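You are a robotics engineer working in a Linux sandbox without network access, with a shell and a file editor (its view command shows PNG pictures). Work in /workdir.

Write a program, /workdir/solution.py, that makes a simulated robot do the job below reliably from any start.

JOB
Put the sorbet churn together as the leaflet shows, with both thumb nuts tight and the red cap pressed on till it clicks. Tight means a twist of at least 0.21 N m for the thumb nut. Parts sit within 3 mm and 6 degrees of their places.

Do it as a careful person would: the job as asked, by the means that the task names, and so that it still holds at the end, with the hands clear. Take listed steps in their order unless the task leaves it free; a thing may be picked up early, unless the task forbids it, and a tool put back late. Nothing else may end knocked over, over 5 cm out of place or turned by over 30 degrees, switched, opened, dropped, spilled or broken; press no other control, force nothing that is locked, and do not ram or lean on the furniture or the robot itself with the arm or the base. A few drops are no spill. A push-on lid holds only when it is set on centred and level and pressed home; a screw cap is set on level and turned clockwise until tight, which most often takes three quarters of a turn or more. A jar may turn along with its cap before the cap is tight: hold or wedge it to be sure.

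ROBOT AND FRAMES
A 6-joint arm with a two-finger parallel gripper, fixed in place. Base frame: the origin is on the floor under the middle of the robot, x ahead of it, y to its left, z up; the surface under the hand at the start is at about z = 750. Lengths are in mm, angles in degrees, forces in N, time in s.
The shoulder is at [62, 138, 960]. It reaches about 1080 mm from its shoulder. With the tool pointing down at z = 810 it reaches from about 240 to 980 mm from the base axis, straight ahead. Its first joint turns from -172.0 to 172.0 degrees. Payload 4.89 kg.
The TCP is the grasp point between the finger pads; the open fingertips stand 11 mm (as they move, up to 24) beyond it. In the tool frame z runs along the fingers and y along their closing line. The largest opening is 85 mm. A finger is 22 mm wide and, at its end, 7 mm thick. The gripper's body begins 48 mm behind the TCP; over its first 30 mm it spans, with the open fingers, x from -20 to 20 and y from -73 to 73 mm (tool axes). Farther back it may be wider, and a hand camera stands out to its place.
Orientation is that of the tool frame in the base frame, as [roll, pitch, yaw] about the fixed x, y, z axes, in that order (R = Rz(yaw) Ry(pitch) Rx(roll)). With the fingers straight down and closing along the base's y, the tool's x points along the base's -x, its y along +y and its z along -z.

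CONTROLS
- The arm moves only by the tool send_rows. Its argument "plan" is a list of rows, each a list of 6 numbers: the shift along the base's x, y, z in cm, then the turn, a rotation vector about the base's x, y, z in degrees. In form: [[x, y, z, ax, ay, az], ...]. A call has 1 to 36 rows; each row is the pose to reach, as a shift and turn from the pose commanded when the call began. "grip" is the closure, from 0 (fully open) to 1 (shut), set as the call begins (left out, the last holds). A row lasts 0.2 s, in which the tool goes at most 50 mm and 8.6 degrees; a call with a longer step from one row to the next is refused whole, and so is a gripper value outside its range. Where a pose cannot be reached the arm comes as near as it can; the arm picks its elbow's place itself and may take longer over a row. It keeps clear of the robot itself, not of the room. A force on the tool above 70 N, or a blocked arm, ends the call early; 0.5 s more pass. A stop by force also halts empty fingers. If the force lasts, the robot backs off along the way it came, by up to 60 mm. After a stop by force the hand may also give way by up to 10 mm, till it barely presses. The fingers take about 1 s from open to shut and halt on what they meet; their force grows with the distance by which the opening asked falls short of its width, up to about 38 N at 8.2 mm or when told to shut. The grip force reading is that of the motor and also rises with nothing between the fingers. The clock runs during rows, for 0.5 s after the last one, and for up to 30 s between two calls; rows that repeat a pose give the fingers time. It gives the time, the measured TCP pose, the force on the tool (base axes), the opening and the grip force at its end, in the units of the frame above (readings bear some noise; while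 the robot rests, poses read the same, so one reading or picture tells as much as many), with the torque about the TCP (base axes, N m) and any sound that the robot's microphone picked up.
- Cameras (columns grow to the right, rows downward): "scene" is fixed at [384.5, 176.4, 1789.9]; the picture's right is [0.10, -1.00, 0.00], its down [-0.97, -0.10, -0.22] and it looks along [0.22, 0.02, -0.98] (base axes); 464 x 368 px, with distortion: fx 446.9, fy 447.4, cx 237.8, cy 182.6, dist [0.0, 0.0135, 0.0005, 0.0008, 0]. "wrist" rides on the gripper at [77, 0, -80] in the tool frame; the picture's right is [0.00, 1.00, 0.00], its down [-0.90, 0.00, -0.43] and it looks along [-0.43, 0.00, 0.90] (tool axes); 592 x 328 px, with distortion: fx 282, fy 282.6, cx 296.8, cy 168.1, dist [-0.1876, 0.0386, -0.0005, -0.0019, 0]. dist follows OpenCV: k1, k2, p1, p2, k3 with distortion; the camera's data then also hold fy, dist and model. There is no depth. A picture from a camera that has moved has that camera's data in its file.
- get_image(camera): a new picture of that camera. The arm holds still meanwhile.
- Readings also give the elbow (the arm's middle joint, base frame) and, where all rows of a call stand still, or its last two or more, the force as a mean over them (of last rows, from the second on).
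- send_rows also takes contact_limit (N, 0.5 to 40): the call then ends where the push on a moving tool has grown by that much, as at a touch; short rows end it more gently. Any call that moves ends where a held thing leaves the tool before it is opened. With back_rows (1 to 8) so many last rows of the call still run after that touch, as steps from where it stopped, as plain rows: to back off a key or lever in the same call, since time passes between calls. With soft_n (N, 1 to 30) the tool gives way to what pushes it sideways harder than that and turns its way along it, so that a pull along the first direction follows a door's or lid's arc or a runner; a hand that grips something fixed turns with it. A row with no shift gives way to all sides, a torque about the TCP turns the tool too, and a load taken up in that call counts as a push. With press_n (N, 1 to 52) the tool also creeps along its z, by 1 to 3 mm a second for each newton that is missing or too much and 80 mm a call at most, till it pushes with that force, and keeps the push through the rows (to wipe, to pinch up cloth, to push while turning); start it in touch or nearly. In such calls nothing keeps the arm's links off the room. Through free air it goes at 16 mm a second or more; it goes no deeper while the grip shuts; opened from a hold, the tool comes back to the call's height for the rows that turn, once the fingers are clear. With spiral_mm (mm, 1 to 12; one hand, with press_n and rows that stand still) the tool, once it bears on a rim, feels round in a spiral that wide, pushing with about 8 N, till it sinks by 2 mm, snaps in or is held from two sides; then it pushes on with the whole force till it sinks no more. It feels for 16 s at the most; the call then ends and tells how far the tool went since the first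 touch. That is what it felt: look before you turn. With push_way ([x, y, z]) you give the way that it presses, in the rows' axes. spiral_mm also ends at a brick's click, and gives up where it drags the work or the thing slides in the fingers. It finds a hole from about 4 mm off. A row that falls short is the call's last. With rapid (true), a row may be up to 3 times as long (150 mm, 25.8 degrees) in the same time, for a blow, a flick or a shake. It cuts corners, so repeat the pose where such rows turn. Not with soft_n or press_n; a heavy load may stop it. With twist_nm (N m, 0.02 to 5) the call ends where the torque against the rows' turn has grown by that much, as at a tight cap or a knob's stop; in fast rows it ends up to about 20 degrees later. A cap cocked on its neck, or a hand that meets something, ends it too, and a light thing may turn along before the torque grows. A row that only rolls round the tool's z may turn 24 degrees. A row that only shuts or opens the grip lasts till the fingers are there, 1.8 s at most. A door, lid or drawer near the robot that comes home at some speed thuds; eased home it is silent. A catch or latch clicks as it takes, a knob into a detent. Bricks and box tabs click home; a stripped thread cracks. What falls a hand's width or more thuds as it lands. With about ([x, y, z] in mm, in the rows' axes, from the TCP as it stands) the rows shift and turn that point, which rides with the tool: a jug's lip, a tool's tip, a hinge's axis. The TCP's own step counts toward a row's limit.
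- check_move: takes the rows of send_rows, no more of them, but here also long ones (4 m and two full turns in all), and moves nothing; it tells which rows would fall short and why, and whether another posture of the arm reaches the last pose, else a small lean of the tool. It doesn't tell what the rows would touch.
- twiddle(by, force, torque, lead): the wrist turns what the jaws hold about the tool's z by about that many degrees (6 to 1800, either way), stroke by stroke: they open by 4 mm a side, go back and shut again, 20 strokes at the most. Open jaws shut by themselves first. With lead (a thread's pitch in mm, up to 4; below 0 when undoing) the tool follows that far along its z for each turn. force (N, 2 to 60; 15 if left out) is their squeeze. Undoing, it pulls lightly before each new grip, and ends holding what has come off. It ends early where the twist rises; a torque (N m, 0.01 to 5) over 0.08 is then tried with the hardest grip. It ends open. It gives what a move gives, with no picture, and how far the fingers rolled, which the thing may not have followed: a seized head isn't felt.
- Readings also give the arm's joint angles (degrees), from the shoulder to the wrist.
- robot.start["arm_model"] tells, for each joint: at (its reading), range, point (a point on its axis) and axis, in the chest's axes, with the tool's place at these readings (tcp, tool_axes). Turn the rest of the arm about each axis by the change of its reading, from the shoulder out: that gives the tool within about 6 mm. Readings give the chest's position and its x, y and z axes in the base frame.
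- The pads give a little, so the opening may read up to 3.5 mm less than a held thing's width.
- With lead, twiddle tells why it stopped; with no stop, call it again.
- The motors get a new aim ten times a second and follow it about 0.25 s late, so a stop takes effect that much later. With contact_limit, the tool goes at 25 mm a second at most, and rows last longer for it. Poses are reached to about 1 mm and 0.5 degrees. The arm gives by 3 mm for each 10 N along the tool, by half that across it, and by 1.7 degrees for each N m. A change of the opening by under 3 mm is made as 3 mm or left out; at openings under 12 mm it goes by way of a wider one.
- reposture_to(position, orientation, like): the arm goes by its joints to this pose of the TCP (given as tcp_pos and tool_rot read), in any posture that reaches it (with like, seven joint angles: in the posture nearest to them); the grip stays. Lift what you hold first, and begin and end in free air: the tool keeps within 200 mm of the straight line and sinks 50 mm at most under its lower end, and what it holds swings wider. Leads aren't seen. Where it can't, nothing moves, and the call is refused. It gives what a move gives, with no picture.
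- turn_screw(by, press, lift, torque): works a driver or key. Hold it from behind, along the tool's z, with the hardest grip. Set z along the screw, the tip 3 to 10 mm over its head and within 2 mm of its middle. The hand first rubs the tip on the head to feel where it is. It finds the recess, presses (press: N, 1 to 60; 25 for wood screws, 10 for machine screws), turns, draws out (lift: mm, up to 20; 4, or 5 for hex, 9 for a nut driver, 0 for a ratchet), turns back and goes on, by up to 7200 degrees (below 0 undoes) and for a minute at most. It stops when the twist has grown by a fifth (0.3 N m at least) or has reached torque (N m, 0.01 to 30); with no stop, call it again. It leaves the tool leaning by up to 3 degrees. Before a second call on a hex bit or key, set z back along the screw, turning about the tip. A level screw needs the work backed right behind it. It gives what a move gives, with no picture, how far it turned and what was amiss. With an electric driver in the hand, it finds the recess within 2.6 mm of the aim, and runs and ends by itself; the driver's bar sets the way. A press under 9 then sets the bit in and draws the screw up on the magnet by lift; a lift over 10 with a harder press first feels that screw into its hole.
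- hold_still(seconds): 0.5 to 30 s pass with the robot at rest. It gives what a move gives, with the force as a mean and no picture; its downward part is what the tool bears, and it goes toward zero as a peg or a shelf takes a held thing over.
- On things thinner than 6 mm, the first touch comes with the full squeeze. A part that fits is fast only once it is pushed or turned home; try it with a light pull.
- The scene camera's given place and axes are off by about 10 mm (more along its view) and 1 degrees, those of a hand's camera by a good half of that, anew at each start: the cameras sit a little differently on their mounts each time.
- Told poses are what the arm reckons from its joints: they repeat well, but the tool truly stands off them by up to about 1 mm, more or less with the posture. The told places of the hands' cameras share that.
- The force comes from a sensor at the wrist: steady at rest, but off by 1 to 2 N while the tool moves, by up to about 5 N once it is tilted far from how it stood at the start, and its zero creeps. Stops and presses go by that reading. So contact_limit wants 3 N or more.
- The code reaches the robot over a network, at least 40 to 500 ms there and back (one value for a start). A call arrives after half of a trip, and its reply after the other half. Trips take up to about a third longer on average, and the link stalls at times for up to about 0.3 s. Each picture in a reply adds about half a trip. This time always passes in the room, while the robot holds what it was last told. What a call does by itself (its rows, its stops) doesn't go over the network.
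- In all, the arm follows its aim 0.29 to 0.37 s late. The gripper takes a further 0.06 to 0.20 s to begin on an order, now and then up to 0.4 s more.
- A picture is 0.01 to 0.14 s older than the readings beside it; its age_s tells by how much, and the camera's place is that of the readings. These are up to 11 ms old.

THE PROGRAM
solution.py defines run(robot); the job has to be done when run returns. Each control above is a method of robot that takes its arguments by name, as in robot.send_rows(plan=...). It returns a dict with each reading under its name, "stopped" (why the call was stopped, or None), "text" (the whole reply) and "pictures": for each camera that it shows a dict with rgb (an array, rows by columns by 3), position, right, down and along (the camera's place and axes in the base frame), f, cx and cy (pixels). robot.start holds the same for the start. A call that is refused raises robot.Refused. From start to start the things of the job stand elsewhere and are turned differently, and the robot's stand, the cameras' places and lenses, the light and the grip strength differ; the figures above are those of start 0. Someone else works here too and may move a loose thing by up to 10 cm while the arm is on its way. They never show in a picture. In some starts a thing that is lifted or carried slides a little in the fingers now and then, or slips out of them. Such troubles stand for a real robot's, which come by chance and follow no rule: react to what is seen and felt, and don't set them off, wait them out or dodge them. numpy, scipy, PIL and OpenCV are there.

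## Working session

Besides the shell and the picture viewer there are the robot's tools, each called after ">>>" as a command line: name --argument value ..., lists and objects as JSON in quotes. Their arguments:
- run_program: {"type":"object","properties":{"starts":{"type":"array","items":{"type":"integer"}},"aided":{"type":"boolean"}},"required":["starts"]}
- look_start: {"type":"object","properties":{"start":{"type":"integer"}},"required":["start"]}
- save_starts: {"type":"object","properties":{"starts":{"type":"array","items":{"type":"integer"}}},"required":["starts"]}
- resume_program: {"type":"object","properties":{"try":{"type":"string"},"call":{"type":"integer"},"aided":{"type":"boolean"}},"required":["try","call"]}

Start 0 reads:
time: 0.0
tcp_pos: [484.9, 128.9, 1131.0]
tool_rot: [179.9, -0.1, -180.0]
ft_force: [0.0, 0.0, 0.0]
ft_torque: [0.0, 0.0, 0.0]
grip_width: 85.2
grip_force: 0.0
joint angles: [-0.7, -9.2, 0.0, 100.1, 90.8, 90.0, -0.7]
elbow: [-8.1, 7.9, 1379.9]
chest position: [-0.0, 0.1, 960.1]
chest axes: [[1.0, 0.0, 0.0], [0.0, 1.0, 0.0], [0.0, 0.0, 1.0]]
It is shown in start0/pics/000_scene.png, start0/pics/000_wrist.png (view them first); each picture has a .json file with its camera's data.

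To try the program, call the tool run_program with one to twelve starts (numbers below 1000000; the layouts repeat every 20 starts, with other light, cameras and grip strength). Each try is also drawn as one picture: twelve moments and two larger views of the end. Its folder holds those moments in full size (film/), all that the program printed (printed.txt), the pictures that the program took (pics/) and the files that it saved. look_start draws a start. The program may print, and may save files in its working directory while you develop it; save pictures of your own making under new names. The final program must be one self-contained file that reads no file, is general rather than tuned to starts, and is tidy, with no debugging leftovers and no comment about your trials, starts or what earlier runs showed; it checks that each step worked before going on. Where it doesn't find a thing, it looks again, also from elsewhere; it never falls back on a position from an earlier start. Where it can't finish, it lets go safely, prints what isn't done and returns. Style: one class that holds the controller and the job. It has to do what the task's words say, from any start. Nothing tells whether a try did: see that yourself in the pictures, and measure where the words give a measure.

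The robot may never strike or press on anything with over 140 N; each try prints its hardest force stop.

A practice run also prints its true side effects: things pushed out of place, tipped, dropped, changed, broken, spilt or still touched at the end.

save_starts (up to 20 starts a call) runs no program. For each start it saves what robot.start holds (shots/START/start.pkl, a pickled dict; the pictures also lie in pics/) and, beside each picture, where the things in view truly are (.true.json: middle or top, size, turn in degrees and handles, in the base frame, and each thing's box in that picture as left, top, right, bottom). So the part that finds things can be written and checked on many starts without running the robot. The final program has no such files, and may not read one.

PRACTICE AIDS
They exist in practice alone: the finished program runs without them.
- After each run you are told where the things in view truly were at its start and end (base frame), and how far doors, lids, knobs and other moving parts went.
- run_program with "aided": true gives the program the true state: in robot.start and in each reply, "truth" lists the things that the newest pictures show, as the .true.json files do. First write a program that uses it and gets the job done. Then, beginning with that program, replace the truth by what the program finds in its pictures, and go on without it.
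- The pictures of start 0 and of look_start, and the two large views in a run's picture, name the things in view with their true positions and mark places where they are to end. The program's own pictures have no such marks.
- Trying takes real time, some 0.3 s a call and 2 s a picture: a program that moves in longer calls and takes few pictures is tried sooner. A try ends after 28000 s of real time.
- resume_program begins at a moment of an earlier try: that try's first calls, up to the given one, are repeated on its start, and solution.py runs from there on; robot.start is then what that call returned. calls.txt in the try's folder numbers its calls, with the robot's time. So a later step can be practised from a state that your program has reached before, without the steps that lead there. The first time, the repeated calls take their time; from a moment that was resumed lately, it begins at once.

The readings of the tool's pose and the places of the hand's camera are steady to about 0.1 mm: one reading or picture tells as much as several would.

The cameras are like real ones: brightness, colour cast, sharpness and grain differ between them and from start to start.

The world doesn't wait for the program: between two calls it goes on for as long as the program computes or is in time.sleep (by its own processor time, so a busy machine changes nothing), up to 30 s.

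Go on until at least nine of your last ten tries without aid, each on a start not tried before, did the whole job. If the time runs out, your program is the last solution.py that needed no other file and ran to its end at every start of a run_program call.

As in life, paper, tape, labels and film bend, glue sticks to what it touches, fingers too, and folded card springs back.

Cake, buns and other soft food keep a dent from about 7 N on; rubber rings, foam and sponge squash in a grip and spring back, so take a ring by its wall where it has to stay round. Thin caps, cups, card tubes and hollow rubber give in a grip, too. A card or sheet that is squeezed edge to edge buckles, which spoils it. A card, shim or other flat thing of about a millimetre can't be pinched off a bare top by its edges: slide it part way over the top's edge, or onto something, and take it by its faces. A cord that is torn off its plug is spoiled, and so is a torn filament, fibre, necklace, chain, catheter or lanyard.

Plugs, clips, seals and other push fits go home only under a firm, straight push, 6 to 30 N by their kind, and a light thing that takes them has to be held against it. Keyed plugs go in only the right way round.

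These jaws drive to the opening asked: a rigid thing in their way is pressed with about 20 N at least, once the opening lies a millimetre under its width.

```bash
cd /workdir; ls -laR . | head -50; cat start0/pics/*.json; nproc; python3 -V
```

```text
.:
total 16
drwxr-xr-x  4 agent agent 4096 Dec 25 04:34 .
drwxr-xr-x 22 root  root  4096 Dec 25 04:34 ..
drwxr-xr-x  2 agent agent 4096 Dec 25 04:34 pics
drwxr-xr-x  3 agent agent 4096 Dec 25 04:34 start0

./pics:
total 8
drwxr-xr-x 2 agent agent 4096 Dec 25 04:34 .
drwxr-xr-x 4 agent agent 4096 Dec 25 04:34 ..

./start0:
total 12
drwxr-xr-x 3 agent agent 4096 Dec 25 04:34 .
drwxr-xr-x 4 agent agent 4096 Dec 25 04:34 ..
drwxr-xr-x 2 agent agent 4096 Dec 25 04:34 pics

./start0/pics:
total 508
drwxr-xr-x 2 agent agent   4096 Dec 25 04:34 .
drwxr-xr-x 3 agent agent   4096 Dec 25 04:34 ..
-rw-r--r-- 1 agent agent    270 Jan  1  1970 000_scene.json
-rw-r--r-- 1 agent agent 215355 Jan  1  1970 000_scene.png
-rw-r--r-- 1 agent agent    269 Jan  1  1970 000_wrist.json
-rw-r--r-- 1 agent agent 284849 Jan  1  1970 000_wrist.png
{"position": [384.5, 176.4, 1789.9], "right": [0.0977, -0.9952, 0.0], "down": [-0.9705, -0.0953, -0.2216], "along": [0.2205, 0.0217, -0.9751], "f": 446.9, "cx": 237.8, "cy": 182.6, "fy": 447.4, "dist": [0.0, 0.0135, 0.0005, 0.0008, 0], "model": "radial", "age_s": 0.085}{"position": [408.4, 129.5, 1210.6], "right": [-0.0008, 1.0, 0.0015], "down": [0.9041, 0.0, 0.4274], "along": [0.4273, 0.0017, -0.904], "f": 282.0, "cx": 296.8, "cy": 168.1, "fy": 282.6, "dist": [-0.1876, 0.0386, -0.0005, -0.0019, 0], "model": "radial", "age_s": 0.098}2
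Python 3.13.15
```

View /workdir/start0/pics/000_scene.png

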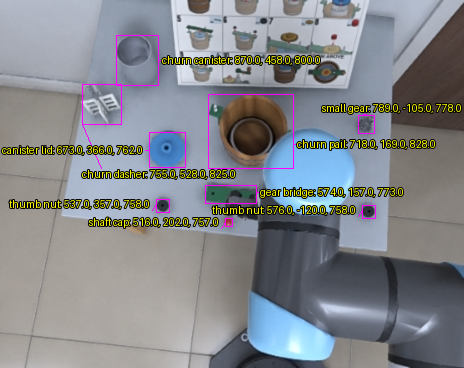

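View /workdir/start0/pics/000_wrist.png

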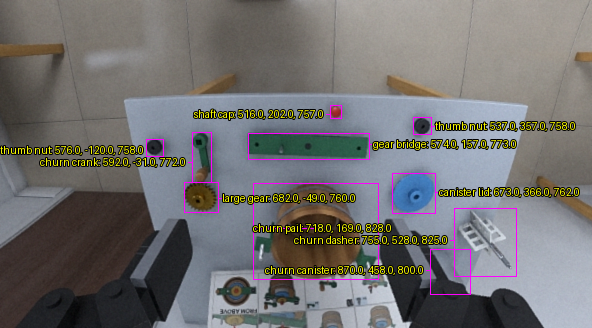

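>>> save_starts --starts '[0,1,2,3,4,5,6,7,8,9,10,11,12,13,14,15,16,17,18,19]'

```text
shots/0: start.pkl, pics/000_scene.true.json, pics/000_wrist.true.json
shots/1: start.pkl, pics/000_scene.true.json, pics/000_wrist.true.json
shots/2: start.pkl, pics/000_scene.true.json, pics/000_wrist.true.json
shots/3: start.pkl, pics/000_scene.true.json, pics/000_wrist.true.json
shots/4: start.pkl, pics/000_scene.true.json, pics/000_wrist.true.json
shots/5: start.pkl, pics/000_scene.true.json, pics/000_wrist.true.json
shots/6: start.pkl, pics/000_scene.true.json, pics/000_wrist.true.json
shots/7: start.pkl, pics/000_scene.true.json, pics/000_wrist.true.json
shots/8: start.pkl, pics/000_scene.true.json, pics/000_wrist.true.json
shots/9: start.pkl, pics/000_scene.true.json, pics/000_wrist.true.json
shots/10: start.pkl, pics/000_scene.true.json, pics/000_wrist.true.json
shots/11: start.pkl, pics/000_scene.true.json, pics/000_wrist.true.json
shots/12: start.pkl, pics/000_scene.true.json, pics/000_wrist.true.json
shots/13: start.pkl, pics/000_scene.true.json, pics/000_wrist.true.json
shots/14: start.pkl, pics/000_scene.true.json, pics/000_wrist.true.json
shots/15: start.pkl, pics/000_scene.true.json, pics/000_wrist.true.json
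shots/16: start.pkl, pics/000_scene.true.json, pics/000_wrist.true.json
shots/17: start.pkl, pics/000_scene.true.json, pics/000_wrist.true.json
shots/18: start.pkl, pics/000_scene.true.json, pics/000_wrist.true.json
shots/19: start.pkl, pics/000_scene.true.json, pics/000_wrist.true.json
```

```bash
cd /workdir; ls -R shots/0; cat shots/0/pics/000_scene.true.json; echo; cat shots/0/pics/000_wrist.true.json; python3 -c "
import pickle
s=pickle.load(open('shots/0/start.pkl','rb'))
for k,v in s.items():
    if k=='pictures':
        for c,p in v.items(): print(c,{a:(b if a!='rgb' else b.shape) for a,b in p.items()})
    else: print(k,repr(v))
"; pip list 2>/dev/null
```

```text
shots/0:
pics
start.pkl

shots/0/pics:
000_scene.json
000_scene.png
000_scene.true.json
000_wrist.json
000_wrist.png
000_wrist.true.json
{"time_s": 0.0, "things": [{"name": "churn pail", "centre": [718.0, 169.0, 828.0], "size": [200.0, 150.0, 157.0], "yaw": -103.0, "tilt": 0, "foot_top_z": [750.0, 907.0], "box": [208, 94, 293, 168]}, {"name": "churn canister", "centre": [870.0, 458.0, 800.0], "size": [80.0, 80.0, 100.0], "yaw": 85.0, "tilt": 0, "foot_top_z": [750.0, 850.0], "box": [116, 35, 158, 85]}, {"name": "churn dasher", "centre": [755.0, 528.0, 825.0], "size": [72.0, 72.0, 151.0], "yaw": -158.0, "tilt": 0, "foot_top_z": [750.0, 901.0], "box": [82, 84, 121, 124]}, {"name": "canister lid", "centre": [673.0, 366.0, 762.0], "size": [86.0, 86.0, 24.0], "yaw": 34.0, "tilt": 0, "foot_top_z": [750.0, 774.0], "box": [149, 132, 185, 167]}, {"name": "gear bridge", "centre": [574.0, 157.0, 773.0], "size": [206.0, 36.0, 46.0], "yaw": -92.0, "tilt": 0, "foot_top_z": [750.0, 796.0], "box": [205, 185, 256, 203]}, {"name": "large gear", "centre": [682.0, -49.0, 760.0], "size": [64.0, 64.0, 20.0], "yaw": 3.0, "tilt":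 0, "foot_top_z": [750.0, 770.0]}, {"name": "small gear", "centre": [789.0, -105.0, 778.0], "size": [33.0, 33.0, 56.0], "yaw": -37.0, "tilt": 0, "foot_top_z": [750.0, 806.0], "box": [358, 115, 374, 133]}, {"name": "churn crank", "centre": [592.0, -31.0, 772.0], "size": [78.0, 25.0, 44.0], "yaw": 3.0, "tilt": 0, "foot_top_z": [750.0, 794.0]}, {"name": "thumb nut", "centre": [537.0, 357.0, 758.0], "size": [28.0, 28.0, 16.0], "yaw": -152.0, "tilt": 0, "foot_top_z": [750.0, 766.0], "box": [156, 199, 169, 212]}, {"name": "thumb nut", "centre": [576.0, -120.0, 758.0], "size": [28.0, 28.0, 16.0], "yaw": -70.0, "tilt": 0, "foot_top_z": [750.0, 766.0], "box": [362, 205, 375, 218]}, {"name": "shaft cap", "centre": [516.0, 202.0, 757.0], "size": [18.0, 18.0, 14.0], "yaw": 96.0, "tilt": 0, "foot_top_z": [750.0, 764.0], "box": [225, 218, 232, 226]}]}
{"time_s": 0.0, "things": [{"name": "churn pail", "centre": [718.0, 169.0, 828.0], "size": [200.0, 150.0, 157.0], "yaw": -103.0, "tilt": 0, "foot_top_z": [750.0, 907.0], "box": [253, 183, 378, 279]}, {"name": "churn canister", "centre": [870.0, 458.0, 800.0], "size": [80.0, 80.0, 100.0], "yaw": 85.0, "tilt": 0, "foot_top_z": [750.0, 850.0], "box": [430, 249, 470, 294]}, {"name": "churn dasher", "centre": [755.0, 528.0, 825.0], "size": [72.0, 72.0, 151.0], "yaw": -158.0, "tilt": 0, "foot_top_z": [750.0, 901.0], "box": [454, 208, 516, 276]}, {"name": "canister lid", "centre": [673.0, 366.0, 762.0], "size": [86.0, 86.0, 24.0], "yaw": 34.0, "tilt": 0, "foot_top_z": [750.0, 774.0], "box": [392, 173, 435, 213]}, {"name": "gear bridge", "centre": [574.0, 157.0, 773.0], "size": [206.0, 36.0, 46.0], "yaw": -92.0, "tilt": 0, "foot_top_z": [750.0, 796.0], "box": [248, 133, 369, 159]}, {"name": "large gear", "centre": [682.0, -49.0, 760.0], "size":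 [64.0, 64.0, 20.0], "yaw": 3.0, "tilt": 0, "foot_top_z": [750.0, 770.0], "box": [184, 182, 218, 212]}, {"name": "small gear", "centre": [789.0, -105.0, 778.0], "size": [33.0, 33.0, 56.0], "yaw": -37.0, "tilt": 0, "foot_top_z": [750.0, 806.0]}, {"name": "churn crank", "centre": [592.0, -31.0, 772.0], "size": [78.0, 25.0, 44.0], "yaw": 3.0, "tilt": 0, "foot_top_z": [750.0, 794.0], "box": [192, 132, 211, 182]}, {"name": "thumb nut", "centre": [537.0, 357.0, 758.0], "size": [28.0, 28.0, 16.0], "yaw": -152.0, "tilt": 0, "foot_top_z": [750.0, 766.0], "box": [413, 117, 431, 134]}, {"name": "thumb nut", "centre": [576.0, -120.0, 758.0], "size": [28.0, 28.0, 16.0], "yaw": -70.0, "tilt": 0, "foot_top_z": [750.0, 766.0], "box": [146, 139, 163, 156]}, {"name": "shaft cap", "centre": [516.0, 202.0, 757.0], "size": [18.0, 18.0, 14.0], "yaw": 96.0, "tilt": 0, "foot_top_z": [750.0, 764.0], "box": [330, 105, 341, 118]}]}stopped None
text 'time: 0.0\ntcp_pos: [484.9, 128.9, 1131.0]\ntool_rot: [179.9, -0.1, -180.0]\nft_force: [0.0, 0.0, 0.0]\nft_torque: [0.0, 0.0, 0.0]\ngrip_width: 85.2\ngrip_force: 0.0\njoint angles: [-0.7, -9.2, 0.0, 100.1, 90.8, 90.0, -0.7]\nelbow: [-8.1, 7.9, 1379.9]\nchest position: [-0.0, 0.1, 960.1]\nchest axes: [[1.0, 0.0, 0.0], [0.0, 1.0, 0.0], [0.0, 0.0, 1.0]]'
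time 0.0
tcp_pos [484.9, 128.9, 1131.0]
tool_rot [179.9, -0.1, -180.0]
ft_force [0.0, 0.0, 0.0]
ft_torque [0.0, 0.0, 0.0]
grip_width 85.2
grip_force 0.0
joint angles [-0.7, -9.2, 0.0, 100.1, 90.8, 90.0, -0.7]
elbow [-8.1, 7.9, 1379.9]
chest position [-0.0, 0.1, 960.1]
chest axes [[1.0, 0.0, 0.0], [0.0, 1.0, 0.0], [0.0, 0.0, 1.0]]
scene {'position': array([ 384.5,  176.4, 1789.9]), 'right': array([ 0.0977, -0.9952,  0.    ]), 'down': array([-0.9705, -0.0953, -0.2216]), 'along': array([ 0.2205,  0.0217, -0.9751]), 'f': 446.9, 'cx': 237.8, 'cy': 182.6, 'fy': 447.4, 'dist': array([0.    , 0.0135, 0.0005, 0.0008, 0.    ]), 'model': 'radial', 'age_s': 0.085, 'rgb': (368, 464, 3)}
wrist {'position': array([ 408.4,  129.5, 1210.6]), 'right': array([-8.0e-04,  1.0e+00,  1.5e-03]), 'down': array([0.9041, 0.    , 0.4274]), 'along': array([ 0.4273,  0.0017, -0.904 ]), 'f': 282.0, 'cx': 296.8, 'cy': 168.1, 'fy': 282.6, 'dist': array([-0.1876,  0.0386, -0.0005, -0.0019,  0.    ]), 'model': 'radial', 'age_s': 0.098, 'rgb': (328, 592, 3)}
arm_model {'at': [-0.72, -9.21, 0.0, 100.11, 90.77, 89.95, -0.72], 'range': [[-170.0, 170.0], [-95.0, 112.0], [0.0, 0.0], [2.0, 164.0], [-66.0, 273.0], [-170.0, 170.0], [-175.0, 175.0]], 'point': [[60.0, 0.0, 0.0], [61.7, 138.0, 0.0], [61.7, 138.0, 0.0], [-8.0, 7.9, 419.5], [384.0, 2.9, 413.4], [385.6, 129.9, 413.4], [485.3, 128.7, 313.2]], 'axis': [[0.0, 0.0, 1.0], [0.0126, 0.9999, 0.0], [0.0, 0.0, 0.0], [0.0126, 0.9999, 0.0], [-0.0126, -0.9999, 0.0], [-0.9999, 0.0126, 0.0022], [-0.0022, 0.0009, -1.0]], 'slides': [False, False, False, False, False, False, False], 'tcp': [485.0, 128.9, 171.1], 'tool_axes': [[-1.0, 0.0, 0.0022], [0.0, 1.0, 0.0009], [-0.0022, 0.0009, -1.0]]}
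```

```bash
cd /workdir; python3 -c "
from PIL import Image
import glob
for c,(w,h),n in (('scene',(464,368),4),('wrist',(592,328),3)):
    for part in range(2):
        ids=range(part*12,min(20,part*12+12))
        M=Image.new('RGB',(w*n,h*((12+n-1)//n)))
        for k,i in enumerate(ids):
            M.paste(Image.open(f'shots/{i}/pics/000_{c}.png'),((k%n)*w,(k//n)*h))
        M.save(f'pics/m_{c}{part}.png')
"; python3 -c "
import json
for i in range(20):
    print('---',i)
    seen={}
    for c in ('scene','wrist'):
        for t in json.load(open(f'shots/{i}/pics/000_{c}.true.json'))['things']:
            seen[(t['name'],tuple(t['centre']))]=t
    for k,t in sorted(seen.items()): print('  ',t['name'],t['centre'],t['size'],t['yaw'],t['tilt'],t['foot_top_z'])
" | head -130; python3 -c "import cv2,scipy,numpy;print(cv2.__version__,scipy.__version__,numpy.__version__)"
```

```text
--- 0
   canister lid [673.0, 366.0, 762.0] [86.0, 86.0, 24.0] 34.0 0 [750.0, 774.0]
   churn canister [870.0, 458.0, 800.0] [80.0, 80.0, 100.0] 85.0 0 [750.0, 850.0]
   churn crank [592.0, -31.0, 772.0] [78.0, 25.0, 44.0] 3.0 0 [750.0, 794.0]
   churn dasher [755.0, 528.0, 825.0] [72.0, 72.0, 151.0] -158.0 0 [750.0, 901.0]
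   churn pail [718.0, 169.0, 828.0] [200.0, 150.0, 157.0] -103.0 0 [750.0, 907.0]
   gear bridge [574.0, 157.0, 773.0] [206.0, 36.0, 46.0] -92.0 0 [750.0, 796.0]
   large gear [682.0, -49.0, 760.0] [64.0, 64.0, 20.0] 3.0 0 [750.0, 770.0]
   shaft cap [516.0, 202.0, 757.0] [18.0, 18.0, 14.0] 96.0 0 [750.0, 764.0]
   small gear [789.0, -105.0, 778.0] [33.0, 33.0, 56.0] -37.0 0 [750.0, 806.0]
   thumb nut [537.0, 357.0, 758.0] [28.0, 28.0, 16.0] -152.0 0 [750.0, 766.0]
   thumb nut [576.0, -120.0, 758.0] [28.0, 28.0, 16.0] -70.0 0 [750.0, 766.0]
--- 1
   canister lid [583.0, 384.0, 762.0] [86.0, 86.0, 24.0] -66.0 0 [750.0, 774.0]
   churn canister [597.0, 510.0, 800.0] [80.0, 80.0, 100.0] -11.0 0 [750.0, 850.0]
   churn crank [622.0, -6.0, 772.0] [78.0, 25.0, 44.0] -67.0 0 [750.0, 794.0]
   churn dasher [805.0, 491.0, 825.0] [72.0, 72.0, 151.0] -148.0 0 [750.0, 901.0]
   churn pail [673.0, 206.0, 828.0] [200.0, 150.0, 157.0] -88.0 0 [750.0, 907.0]
   gear bridge [532.0, 169.0, 773.0] [206.0, 36.0, 46.0] -76.0 0 [750.0, 796.0]
   large gear [710.0, -66.0, 760.0] [64.0, 64.0, 20.0] 20.0 0 [750.0, 770.0]
   shaft cap [484.0, -84.0, 757.0] [18.0, 18.0, 14.0] -177.0 0 [750.0, 764.0]
   small gear [531.0, -124.0, 778.0] [33.0, 33.0, 56.0] -18.0 0 [750.0, 806.0]
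   thumb nut [513.0, -13.0, 758.0] [28.0, 28.0, 16.0] 169.0 0 [750.0, 766.0]
   thumb nut [594.0, -80.0, 758.0] [28.0, 28.0, 16.0] 102.0 0 [750.0, 766.0]
--- 2
   canister lid [629.0, 497.0, 762.0] [86.0, 86.0, 24.0] -101.0 0 [750.0, 774.0]
   churn canister [779.0, 437.0, 800.0] [80.0, 80.0, 100.0] 175.0 0 [750.0, 850.0]
   churn crank [600.0, 42.0, 772.0] [78.0, 25.0, 44.0] -51.0 0 [750.0, 794.0]
   churn dasher [907.0, 502.0, 825.0] [72.0, 72.0, 151.0] 65.0 0 [750.0, 901.0]
   churn pail [767.0, 278.0, 828.0] [200.0, 150.0, 157.0] -90.0 0 [750.0, 907.0]
   gear bridge [652.0, 289.0, 773.0] [206.0, 36.0, 46.0] -89.0 0 [750.0, 796.0]
   large gear [709.0, 46.0, 760.0] [64.0, 64.0, 20.0] -68.0 0 [750.0, 770.0]
   shaft cap [802.0, -1.0, 757.0] [18.0, 18.0, 14.0] -61.0 0 [750.0, 764.0]
   small gear [883.0, 363.0, 778.0] [33.0, 33.0, 56.0] -36.0 0 [750.0, 806.0]
   thumb nut [595.0, 153.0, 758.0] [28.0, 28.0, 16.0] -51.0 0 [750.0, 766.0]
   thumb nut [684.0, -65.0, 758.0] [28.0, 28.0, 16.0] -82.0 0 [750.0, 766.0]
--- 3
   canister lid [545.0, 508.0, 762.0] [86.0, 86.0, 24.0] 163.0 0 [750.0, 774.0]
   churn canister [816.0, 518.0, 800.0] [80.0, 80.0, 100.0] 178.0 0 [750.0, 850.0]
   churn crank [650.0, 144.0, 772.0] [78.0, 25.0, 44.0] 127.0 0 [750.0, 794.0]
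   churn dasher [663.0, 551.0, 825.0] [72.0, 72.0, 151.0] -122.0 0 [750.0, 901.0]
   churn pail [681.0, 290.0, 828.0] [200.0, 150.0, 157.0] -176.0 0 [750.0, 907.0]
   gear bridge [514.0, 293.0, 773.0] [206.0, 36.0, 46.0] -84.0 0 [750.0, 796.0]
   large gear [746.0, 137.0, 760.0] [64.0, 64.0, 20.0] -86.0 0 [750.0, 770.0]
   leaflet [915.0, 185.0, 883.0] [420.0, 193.0, 265.0] -87.0 0 [750.0, 1015.0]
   shaft cap [483.0, 32.0, 757.0] [18.0, 18.0, 14.0] 117.0 0 [750.0, 764.0]
   small gear [592.0, 14.0, 778.0] [33.0, 33.0, 56.0] 120.0 0 [750.0, 806.0]
   thumb nut [534.0, 75.0, 758.0] [28.0, 28.0, 16.0] 177.0 0 [750.0, 766.0]
   thumb nut [658.0, 23.0, 758.0] [28.0, 28.0, 16.0] -91.0 0 [750.0, 766.0]
--- 4
   canister lid [531.0, 512.0, 762.0] [86.0, 86.0, 24.0] -15.0 0 [750.0, 774.0]
   churn canister [846.0, 532.0, 800.0] [80.0, 80.0, 100.0] -122.0 0 [750.0, 850.0]
   churn crank [481.0, 224.0, 772.0] [78.0, 25.0, 44.0] 106.0 0 [750.0, 794.0]
   churn dasher [690.0, 524.0, 825.0] [72.0, 72.0, 151.0] 85.0 0 [750.0, 901.0]
   churn pail [703.0, 271.0, 828.0] [200.0, 150.0, 157.0] 103.0 0 [750.0, 907.0]
   gear bridge [555.0, 314.0, 773.0] [206.0, 36.0, 46.0] -82.0 0 [750.0, 796.0]
   large gear [712.0, 50.0, 760.0] [64.0, 64.0, 20.0] -170.0 0 [750.0, 770.0]
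   shaft cap [481.0, 69.0, 757.0] [18.0, 18.0, 14.0] -6.0 0 [750.0, 764.0]
   small gear [559.0, -34.0, 778.0] [33.0, 33.0, 56.0] -93.0 0 [750.0, 806.0]
   thumb nut [476.0, 417.0, 758.0] [28.0, 28.0, 16.0] 37.0 0 [750.0, 766.0]
   thumb nut [549.0, 43.0, 758.0] [28.0, 28.0, 16.0] -48.0 0 [750.0, 766.0]
--- 5
   canister lid [490.0, 595.0, 762.0] [86.0, 86.0, 24.0] 19.0 0 [750.0, 774.0]
   churn canister [624.0, 499.0, 800.0] [80.0, 80.0, 100.0] -78.0 0 [750.0, 850.0]
   churn crank [690.0, 50.0, 772.0] [78.0, 25.0, 44.0] -89.0 0 [750.0, 794.0]
   churn dasher [769.0, 633.0, 825.0] [72.0, 72.0, 151.0] 61.0 0 [750.0, 901.0]
   churn pail [625.0, 310.0, 828.0] [200.0, 150.0, 157.0] -90.0 0 [750.0, 907.0]
   gear bridge [489.0, 366.0, 773.0] [206.0, 36.0, 46.0] -79.0 0 [750.0, 796.0]
   large gear [479.0, 97.0, 760.0] [64.0, 64.0, 20.0] -167.0 0 [750.0, 770.0]
   leaflet [852.0, 162.0, 883.0] [420.0, 193.0, 265.0] -87.0 0 [750.0, 1015.0]
   shaft cap [579.0, 65.0, 757.0] [18.0, 18.0, 14.0] 72.0 0 [750.0, 764.0]
   small gear [658.0, 149.0, 778.0] [33.0, 33.0, 56.0] -5.0 0 [750.0, 806.0]
   thumb nut [488.0, 186.0, 758.0] [28.0, 28.0, 16.0] -104.0 0 [750.0, 766.0]
   thumb nut [571.0, 119.0, 758.0] [28.0, 28.0, 16.0] 159.0 0 [750.0, 766.0]
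--- 6
   canister lid [633.0, 578.0, 762.0] [86.0, 86.0, 24.0] 91.0 0 [750.0, 774.0]
   churn canister [747.0, 568.0, 800.0] [80.0, 80.0, 100.0] -105.0 0 [750.0, 850.0]
   churn crank [738.0, 73.0, 772.0] [78.0, 25.0, 44.0] -5.0 0 [750.0, 794.0]
   churn dasher [723.0, 687.0, 825.0] [72.0, 72.0, 151.0] 81.0 0 [750.0, 901.0]
   churn pail [703.0, 380.0, 828.0] [200.0, 150.0, 157.0] -91.0 0 [750.0, 907.0]
   gear bridge [574.0, 294.0, 773.0] [206.0, 36.0, 46.0] -96.0 0 [750.0, 796.0]
   large gear [567.0, 79.0, 760.0] [64.0, 64.0, 20.0] -64.0 0 [750.0, 770.0]
   shaft cap [817.0, 326.0, 757.0] [18.0, 18.0, 14.0] 6.0 0 [750.0, 764.0]
   small gear [837.0, 470.0, 778.0] [33.0, 33.0, 56.0] 97.0 0 [750.0, 806.0]
   thumb nut [646.0, 106.0, 758.0] [28.0, 28.0, 16.0] 121.0 0 [750.0, 766.0]
   thumb nut [834.0, 115.0, 758.0] [28.0, 28.0, 16.0] -43.0 0 [750.0, 766.0]
--- 7
   canister lid [765.0, 472.0, 762.0] [86.0, 86.0, 24.0] -13.0 0 [750.0, 774.0]
   churn canister [968.0, 491.0, 800.0] [80.0, 80.0, 100.0] -22.0 0 [750.0, 850.0]
   churn crank [735.0, 124.0, 772.0] [78.0, 25.0, 44.0] -172.0 0 [750.0, 794.0]
   churn dasher [646.0, 280.0, 825.0] [72.0, 72.0, 151.0] 158.0 0 [750.0, 901.0]
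   churn pail [815.0, 281.0, 828.0] [200.0, 150.0, 157.0] -90.0 0 [750.0, 907.0]
   gear bridge [625.0, -37.0, 773.0] [206.0, 36.0, 46.0] 86.0 0 [750.0, 796.0]
   large gear [849.0, 103.0, 760.0] [64.0, 64.0, 20.0] 92.0 0 [750.0, 770.0]
   shaft cap [864.0, -16.0, 757.0] [18.0, 18.0, 14.0] -57.0 0 [750.0, 764.0]
   small gear [727.0, -50.0, 778.0] [33.0, 33.0, 56.0] 83.0 0 [750.0, 806.0]
   thumb nut [708.0, 43.0, 758.0] [28.0, 28.0, 16.0] -72.0 0 [750.0, 766.0]
   thumb nut [728.0, -133.0, 758.0] [28.0, 28.0, 16.0] -179.0 0 [750.0, 766.0]
--- 8
   canister lid [637.0, 606.0, 762.0] [86.0, 86.0, 24.0] -96.0 0 [750.0, 774.0]
   churn canister [898.0, 554.0, 800.0] [80.0, 80.0, 100.0] -120.0 0 [750.0, 850.0]
   churn crank [592.0, 111.0, 772.0] [78.0, 25.0, 44.0] -96.0 0 [750.0, 794.0]
   churn dasher [771.0, 666.0, 825.0] [72.0, 72.0, 151.0] -80.0 0 [750.0, 901.0]
   churn pail [804.0, 375.0, 828.0] [200.0, 150.0, 157.0] -84.0 0 [750.0, 907.0]
   gear bridge [613.0, 315.0, 773.0] [206.0, 36.0, 46.0] 100.0 0 [750.0, 796.0]
   large gear [810.0, 187.0, 760.0] [64.0, 64.0, 20.0] -83.0 0 [750.0, 770.0]
   shaft cap [880.0, 233.0, 757.0] [18.0, 18.0, 14.0] 12.0 0 [750.0, 764.0]
   small gear [711.0, 136.0, 778.0] [33.0, 33.0, 56.0] -15.0 0 [750.0, 806.0]
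   thumb nut [679.0, 484.0, 758.0] [28.0, 28.0, 16.0] 62.0 0 [750.0, 766.0]
   thumb nut [844.0, 10.0, 758.0] [28.0, 28.0, 16.0] 37.0 0 [750.0, 766.0]
--- 9
   canister lid [573.0, 645.0, 762.0] [86.0, 86.0, 24.0] 57.0 0 [750.0, 774.0]
   churn canister [768.0, 543.0, 800.0] [80.0, 80.0, 100.0] 92.0 0 [750.0, 850.0]
   churn crank [728.0, 42.0, 772.0] [78.0, 25.0, 44.0] 175.0 0 [750.0, 794.0]
   churn dasher [878.0, 552.0, 825.0] [72.0, 72.0, 151.0] 64.0 0 [750.0, 901.0]
   churn pail [752.0, 377.0, 828.0] [200.0, 150.0, 157.0] -93.0 0 [750.0, 907.0]
   gear bridge [577.0, 465.0, 773.0] [206.0, 36.0, 46.0] -113.0 0 [750.0, 796.0]
   large gear [600.0, 231.0, 760.0] [64.0, 64.0, 20.0] -78.0 0 [750.0, 770.0]
   shaft cap [739.0, 108.0, 757.0] [18.0, 18.0, 14.0] 28.0 0 [750.0, 764.0]
   small gear [621.0, 66.0, 778.0] [33.0, 33.0, 56.0] 145.0 0 [750.0, 806.0]
   thumb nut [742.0, 195.0, 758.0] [28.0, 28.0, 16.0] -26.0 0 [750.0, 766.0]
   thumb nut [806.0, 129.0, 758.0] [28.0, 28.0, 16.0] -100.0 0 [750.0, 766.0]
--- 10
   canister lid [566.0, 400.0, 762.0] [86.0, 86.0, 24.0] -166.0 0 [750.0, 774.0]
   churn canister [769.0, 423.0, 800.0] [80.0, 80.0, 100.0] 95.0 0 [750.0, 850.0]
   churn crank [803.0, -43.0, 772.0] [78.0, 25.0, 44.0] 74.0 0 [750.0, 794.0]
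   churn dasher [675.0, 560.0, 825.0] [72.0, 72.0, 151.0] -34.0 0 [750.0, 901.0]
   churn pail [725.0, 232.0, 828.0] [200.0, 150.0, 157.0] -163.0 0 [750.0, 907.0]
   gear bridge [532.0, 143.0, 773.0] [206.0, 36.0, 46.0] -90.0 0 [750.0, 796.0]
   large gear [772.0, 63.0, 760.0] [64.0, 64.0, 20.0] -105.0 0 [750.0, 770.0]
4.12.0 1.16.1 2.3.5Exception ignored on flushing sys.stdout:
BrokenPipeError: [Errno 32] Broken pipe
```

View /workdir/pics/m_scene0.png

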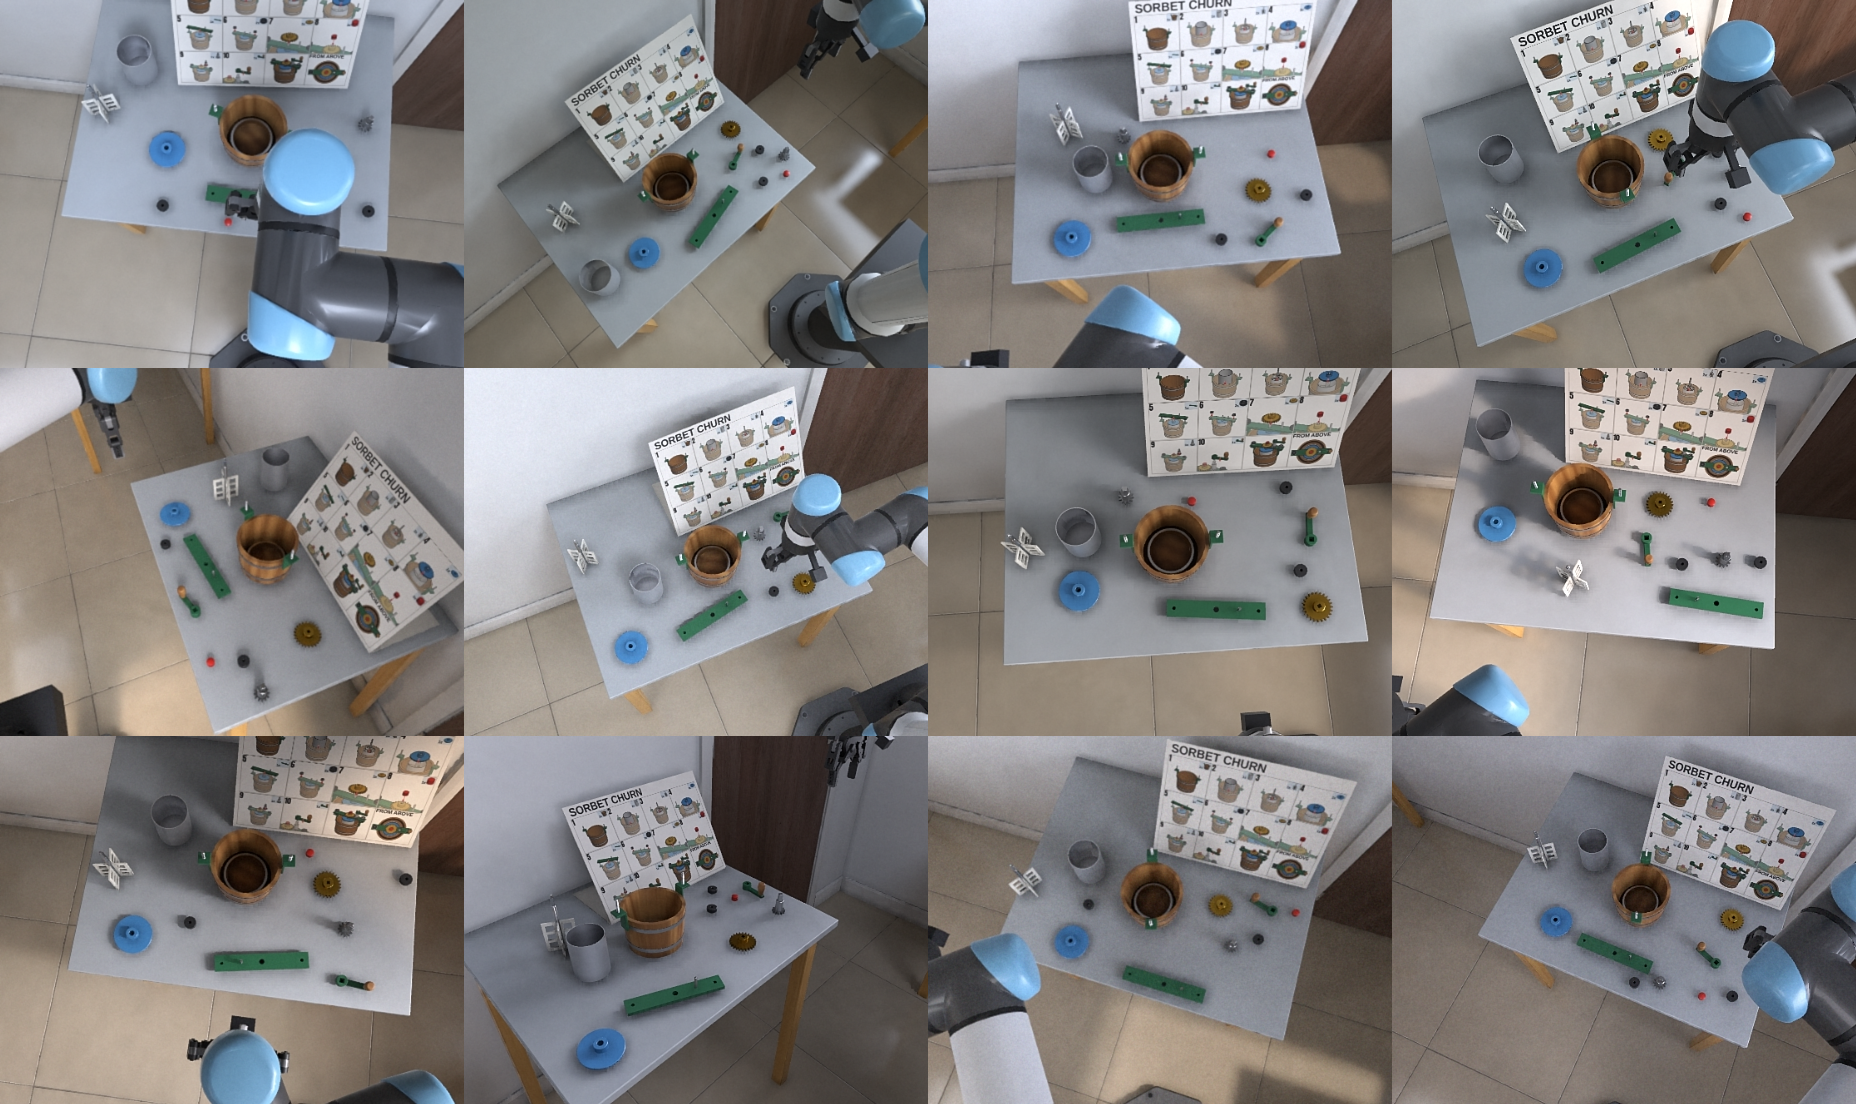

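View /workdir/pics/m_scene1.png

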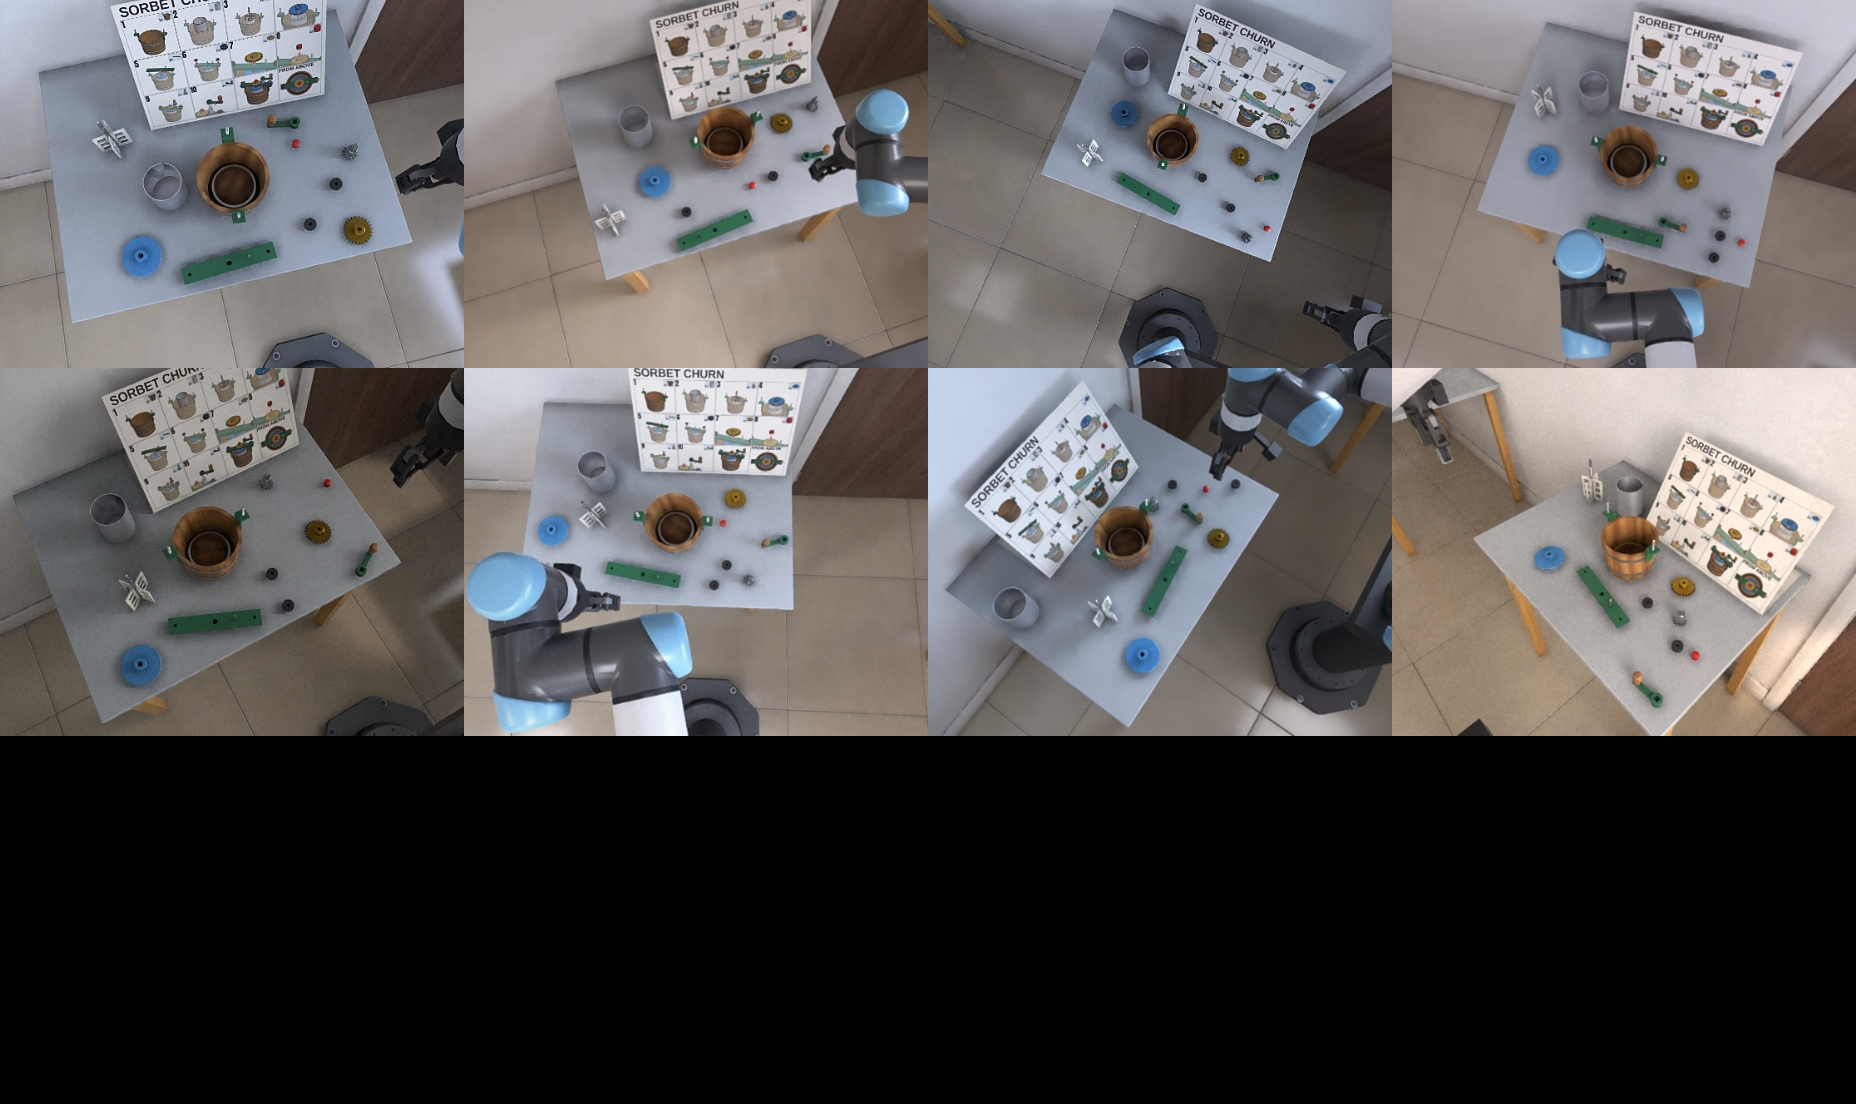

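```bash
cd /workdir; python3 -c "
import json,pickle,numpy as np
allp={}
for i in range(20):
    s=pickle.load(open(f'shots/{i}/start.pkl','rb'))
    seen={}
    for c in ('scene','wrist'):
        for t in json.load(open(f'shots/{i}/pics/000_{c}.true.json'))['things']:
            seen[(t['name'],tuple(t['centre']))]=t
    for k,t in seen.items(): allp.setdefault(t['name'],[]).append(t['centre']+[t['yaw']]+t['size'])
    p=s['pictures']
    print(i,s['tcp_pos'],s['tool_rot'],s['joint angles'],s['chest position'],np.round(p['wrist']['f']),p['wrist']['rgb'].shape,np.round(p['scene']['f']),p['scene']['position'],[(t['centre'],t['yaw']) for t in seen.values() if t['name'] in('churn pail','leaflet')],len(seen))
for k,v in allp.items():
    v=np.array(v); print(k,len(v),v.min(0),v.max(0))
"
```

```text
0 [484.9, 128.9, 1131.0] [179.9, -0.1, -180.0] [-0.7, -9.2, 0.0, 100.1, 90.8, 90.0, -0.7] [-0.0, 0.1, 960.1] 282.0 (328, 592, 3) 447.0 [ 384.5  176.4 1789.9] [([718.0, 169.0, 828.0], -103.0)] 11
1 [560.1, -162.4, 1123.9] [-179.9, 0.0, -179.9] [-32.7, 2.2, 0.0, 90.5, 92.8, 90.1, -32.8] [0.0, 0.0, 960.3] 282.0 (328, 592, 3) 370.0 [ 321.2  402.3 1774.7] [([673.0, 206.0, 828.0], -88.0)] 11
2 [319.5, 508.6, 1120.5] [-180.0, 0.0, 180.0] [49.4, 8.6, 0.0, 84.0, 92.6, 90.0, 49.4] [-0.1, 0.2, 959.9] 282.0 (328, 592, 3) 458.0 [ 335.3  298.9 1782.7] [([767.0, 278.0, 828.0], -90.0)] 11
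3 [537.1, 158.8, 1050.5] [179.8, -0.1, -180.0] [2.9, 0.5, 0.0, 103.1, 103.5, 89.8, 2.9] [-0.1, 0.0, 959.7] 282.0 (328, 592, 3) 437.0 [ 281.7  370.4 1732.6] [([681.0, 290.0, 828.0], -176.0), ([915.0, 185.0, 883.0], -87.0)] 12
4 [429.2, 448.6, 1098.7] [-180.0, 0.0, 180.0] [37.2, 10.2, 0.0, 85.3, 95.5, 90.0, 37.2] [0.0, 0.1, 960.1] 282.0 (328, 592, 3) 404.0 [ 421.4 -260.4 1637.8] [([703.0, 271.0, 828.0], 103.0)] 11
5 [464.8, 190.2, 1039.6] [-180.0, -0.1, 180.0] [7.8, -7.0, 0.0, 111.8, 104.7, 90.0, 7.8] [-0.1, -0.1, 960.0] 282.0 (328, 592, 3) 510.0 [ 136.9  531.9 2059.6] [([625.0, 310.0, 828.0], -90.0), ([852.0, 162.0, 883.0], -87.0)] 12
6 [341.8, 299.0, 1040.1] [-179.9, 0.1, 179.9] [27.8, -12.6, 0.0, 116.3, 103.8, 90.1, 27.8] [-0.2, -0.0, 960.1] 282.0 (328, 592, 3) 510.0 [ 453.2  419.2 1816.8] [([703.0, 380.0, 828.0], -91.0)] 11
7 [362.5, 474.0, 1040.3] [179.9, 0.1, 180.0] [43.7, 9.0, 0.0, 95.5, 104.5, 90.0, 43.7] [0.0, -0.0, 960.0] 282.0 (328, 592, 3) 494.0 [ 425.8  151.  1832.1] [([815.0, 281.0, 828.0], -90.0)] 11
8 [434.1, 344.4, 1036.4] [180.0, -0.1, -180.0] [27.3, 1.8, 0.0, 103.9, 105.7, 90.0, 27.4] [-0.0, 0.0, 960.1] 282.0 (328, 592, 3) 465.0 [ 478.1  356.2 1782.5] [([804.0, 375.0, 828.0], -84.0)] 11
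9 [615.1, -123.1, 1063.1] [180.0, 0.0, 180.0] [-26.1, 9.2, 0.0, 91.8, 100.9, 90.0, -26.2] [-0.1, -0.0, 959.8] 282.0 (328, 592, 3) 415.0 [ 111.9  841.8 1388.5] [([752.0, 377.0, 828.0], -93.0)] 11
10 [407.5, 463.2, 1108.9] [180.0, -0.2, 179.9] [39.7, 9.9, 0.0, 84.1, 93.9, 89.9, 39.8] [0.0, -0.0, 960.1] 282.0 (328, 592, 3) 416.0 [ 409.    93.7 1788.4] [([725.0, 232.0, 828.0], -163.0)] 11
11 [576.1, -100.9, 1116.4] [-179.9, 0.0, 180.0] [-25.8, 2.3, 0.0, 91.5, 93.9, 90.0, -25.8] [0.0, 0.1, 960.0] 282.0 (328, 592, 3) 407.0 [ 305.1   62.2 1782.9] [([740.0, 214.0, 828.0], 14.0)] 11
12 [511.2, -156.2, 1073.9] [180.0, 0.1, -180.0] [-35.4, -3.8, 0.0, 103.8, 100.1, 90.0, -35.3] [-0.1, 0.1, 960.1] 282.0 (328, 592, 3) 447.0 [ 412.9  154.8 1745.8] [([648.0, 136.0, 828.0], -5.0)] 11
13 [559.3, -35.1, 1051.4] [-180.0, -0.1, 179.9] [-19.5, 0.2, 0.0, 103.3, 103.5, 90.0, -19.5] [0.0, 0.2, 960.1] 282.0 (328, 592, 3) 510.0 [ 312.   337.3 2077. ] [([796.0, 131.0, 828.0], -83.0)] 11
14 [413.6, -155.6, 1098.9] [180.0, 0.0, 180.0] [-44.0, -17.6, 0.0, 111.2, 93.5, 90.0, -44.0] [0.2, -0.1, 960.0] 282.0 (328, 592, 3) 354.0 [ 432.   231.5 1845.4] [([716.0, 288.0, 828.0], 1.0)] 11
15 [397.3, 266.9, 1037.3] [180.0, -0.1, 180.0] [20.1, -9.5, 0.0, 114.3, 104.7, 89.9, 20.2] [0.1, -0.0, 960.1] 282.0 (328, 592, 3) 510.0 [ 319.4  160.  2122.4] [([727.0, 276.0, 828.0], -91.0)] 11
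16 [556.7, -63.5, 1104.5] [-180.0, 0.0, 180.0] [-22.8, -1.0, 0.0, 96.6, 95.6, 90.0, -22.8] [-0.0, -0.0, 960.0] 282.0 (328, 592, 3) 450.0 [ 341.8  403.4 1755.6] [([719.0, 273.0, 828.0], -88.0)] 11
17 [461.4, 237.5, 1095.8] [180.0, 0.1, -180.0] [13.9, -5.8, 0.0, 102.4, 96.7, 90.0, 13.9] [-0.0, -0.0, 960.0] 282.0 (328, 592, 3) 381.0 [ 421.7   17.4 1784.7] [([697.0, 107.0, 828.0], -92.0)] 11
18 [610.6, 49.9, 1028.8] [-180.0, 0.0, -180.0] [-8.9, 8.1, 0.0, 98.2, 106.3, 90.0, -8.9] [0.0, -0.1, 959.9] 282.0 (328, 592, 3) 399.0 [ 443.2  553.6 1778.2] [([763.0, 267.0, 828.0], -97.0)] 11
19 [370.5, 519.5, 1111.7] [180.0, 0.0, 180.0] [46.4, 13.4, 0.0, 79.4, 92.8, 90.0, 46.4] [0.1, -0.1, 959.8] 282.0 (328, 592, 3) 362.0 [ 210.6 -231.2 1516.6] [([665.0, 251.0, 828.0], -93.0)] 11
churn pail 20 [ 625.  107.  828. -176.  200.  150.  157.] [815. 380. 828. 103. 200. 150. 157.]
churn canister 20 [ 597.  281.  800. -158.   80.   80.  100.] [968. 569. 800. 178.  80.  80. 100.]
churn dasher 20 [ 599.  280.  825. -172.   72.   72.  151.] [907. 687. 825. 175.  72.  72. 151.]
canister lid 20 [ 490.  344.  762. -166.   86.   86.   24.] [765. 645. 762. 163.  86.  86.  24.]
gear bridge 20 [ 486.  -37.  773. -113.  206.   36.   46.] [652. 465. 773. 100. 206.  36.  46.]
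large gear 20 [ 479. -109.  760. -170.   64.   64.   20.] [849. 231. 760. 140.  64.  64.  20.]
small gear 20 [ 531. -148.  778. -173.   33.   33.   56.] [883. 470. 778. 177.  33.  33.  56.]
churn crank 20 [ 442. -168.  772. -172.   78.   25.   44.] [803. 224. 772. 175.  78.  25.  44.]
thumb nut 40 [ 476. -133.  758. -179.   28.   28.   16.] [844. 484. 758. 179.  28.  28.  16.]
shaft cap 20 [ 481. -128.  757. -177.   18.   18.   14.] [880. 326. 757. 117.  18.  18.  14.]
leaflet 2 [852. 162. 883. -87. 420. 193. 265.] [915. 185. 883. -87. 420. 193. 265.]
```

```bash
cd /workdir; mkdir -p dev; cat > dev/base.py <<'EOF'
import numpy as np, cv2, pickle, json
from scipy.spatial.transform import Rotation as Rot
DOWN = np.diag([-1., 1., -1.])
def Rz(d): return Rot.from_euler('z', d, degrees=True).as_matrix()
def Ry(d): return Rot.from_euler('y', d, degrees=True).as_matrix()
def Rx(d): return Rot.from_euler('x', d, degrees=True).as_matrix()
class Arm:
    def __init__(s, robot):
        s.r = robot; s.last = robot.start
        s.p = np.array(robot.start['tcp_pos'], float)
        s.R = Rot.from_euler('xyz', robot.start['tool_rot'], degrees=True).as_matrix()
        s.n = 0; s.log = []
    def sync(s):
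        s.p = np.array(s.last['tcp_pos'], float)
        s.R = Rot.from_euler('xyz', s.last['tool_rot'], degrees=True).as_matrix()
    def move(s, p=None, R=None, step=40, astep=8, hold=0, **kw):
        p = s.p if p is None else np.array(p, float); R = s.R if R is None else R
        while True:
            d = p - s.p; w = Rot.from_matrix(R @ s.R.T).as_rotvec(degrees=True)
            n = max(1, int(np.ceil(max(np.linalg.norm(d) / step, np.linalg.norm(w) / astep))))
            m = min(n, 36 - hold)
            rows = [list(d * (i + 1) / n / 10) + list(w * (i + 1) / n) for i in range(m)]
            rows += [rows[-1]] * hold
            s.last = s.r.send_rows(plan=[[float(x) for x in r] for r in rows], **kw)
            if s.last['stopped']:
                print('stopped', s.last['stopped']); s.sync(); return s.last
            s.p = s.p + d * m / n; s.R = Rot.from_rotvec(w * m / n, degrees=True).as_matrix() @ s.R
            if m == n: return s.last
    def snap(s, tag='', cam='wrist'):
        r = s.r.get_image(camera=cam)
        s.log.append((tag, {k: v for k, v in r.items()}))
        return r
    def campose(s, target, dist, R):
        c = np.array([77, 0, -80.]); a = np.array([-.4273, 0, .904])
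        return np.array(target) - R @ (a * dist + c)
    def save(s, name='log.pkl'):
        pickle.dump(s.log, open(name, 'wb'))
EOF
cat dev/base.py > solution.py; cat >> solution.py <<'EOF'
def run(robot):
    a = Arm(robot)
    print(robot.start.keys(), robot.start.get('truth'))
    print([m for m in dir(robot) if not m.startswith('_')])
    c = np.array([915, 185, 883.]); Y = Rz(3)
    n = Y @ np.array([-.81, 0, .587]); up = Y @ np.array([.587, 0, .81]); lf = Y @ np.array([0, 1., 0])
    R = Y @ Ry(-28.5) @ DOWN
    r = a.move([560, 185, 1150], R); print(r['text']); print(r.keys(), r['pictures'].keys())
    a.move(a.campose(c, 330, R), R); r = a.snap('all'); print(r['text'])
    for v, d in ((100, 150), (10, 150), (-85, 190)):
        for u in (150, 50, -50, -150):
            r = a.move(a.campose(c + lf * u + up * (v - 15), d, R), R)
            print(r['tcp_pos'], a.p)
            a.snap(f'leaf{v}_{u}')
    a.move([560, 185, 1150], R)
    a.save()
EOF
```

```text
(no output)
```

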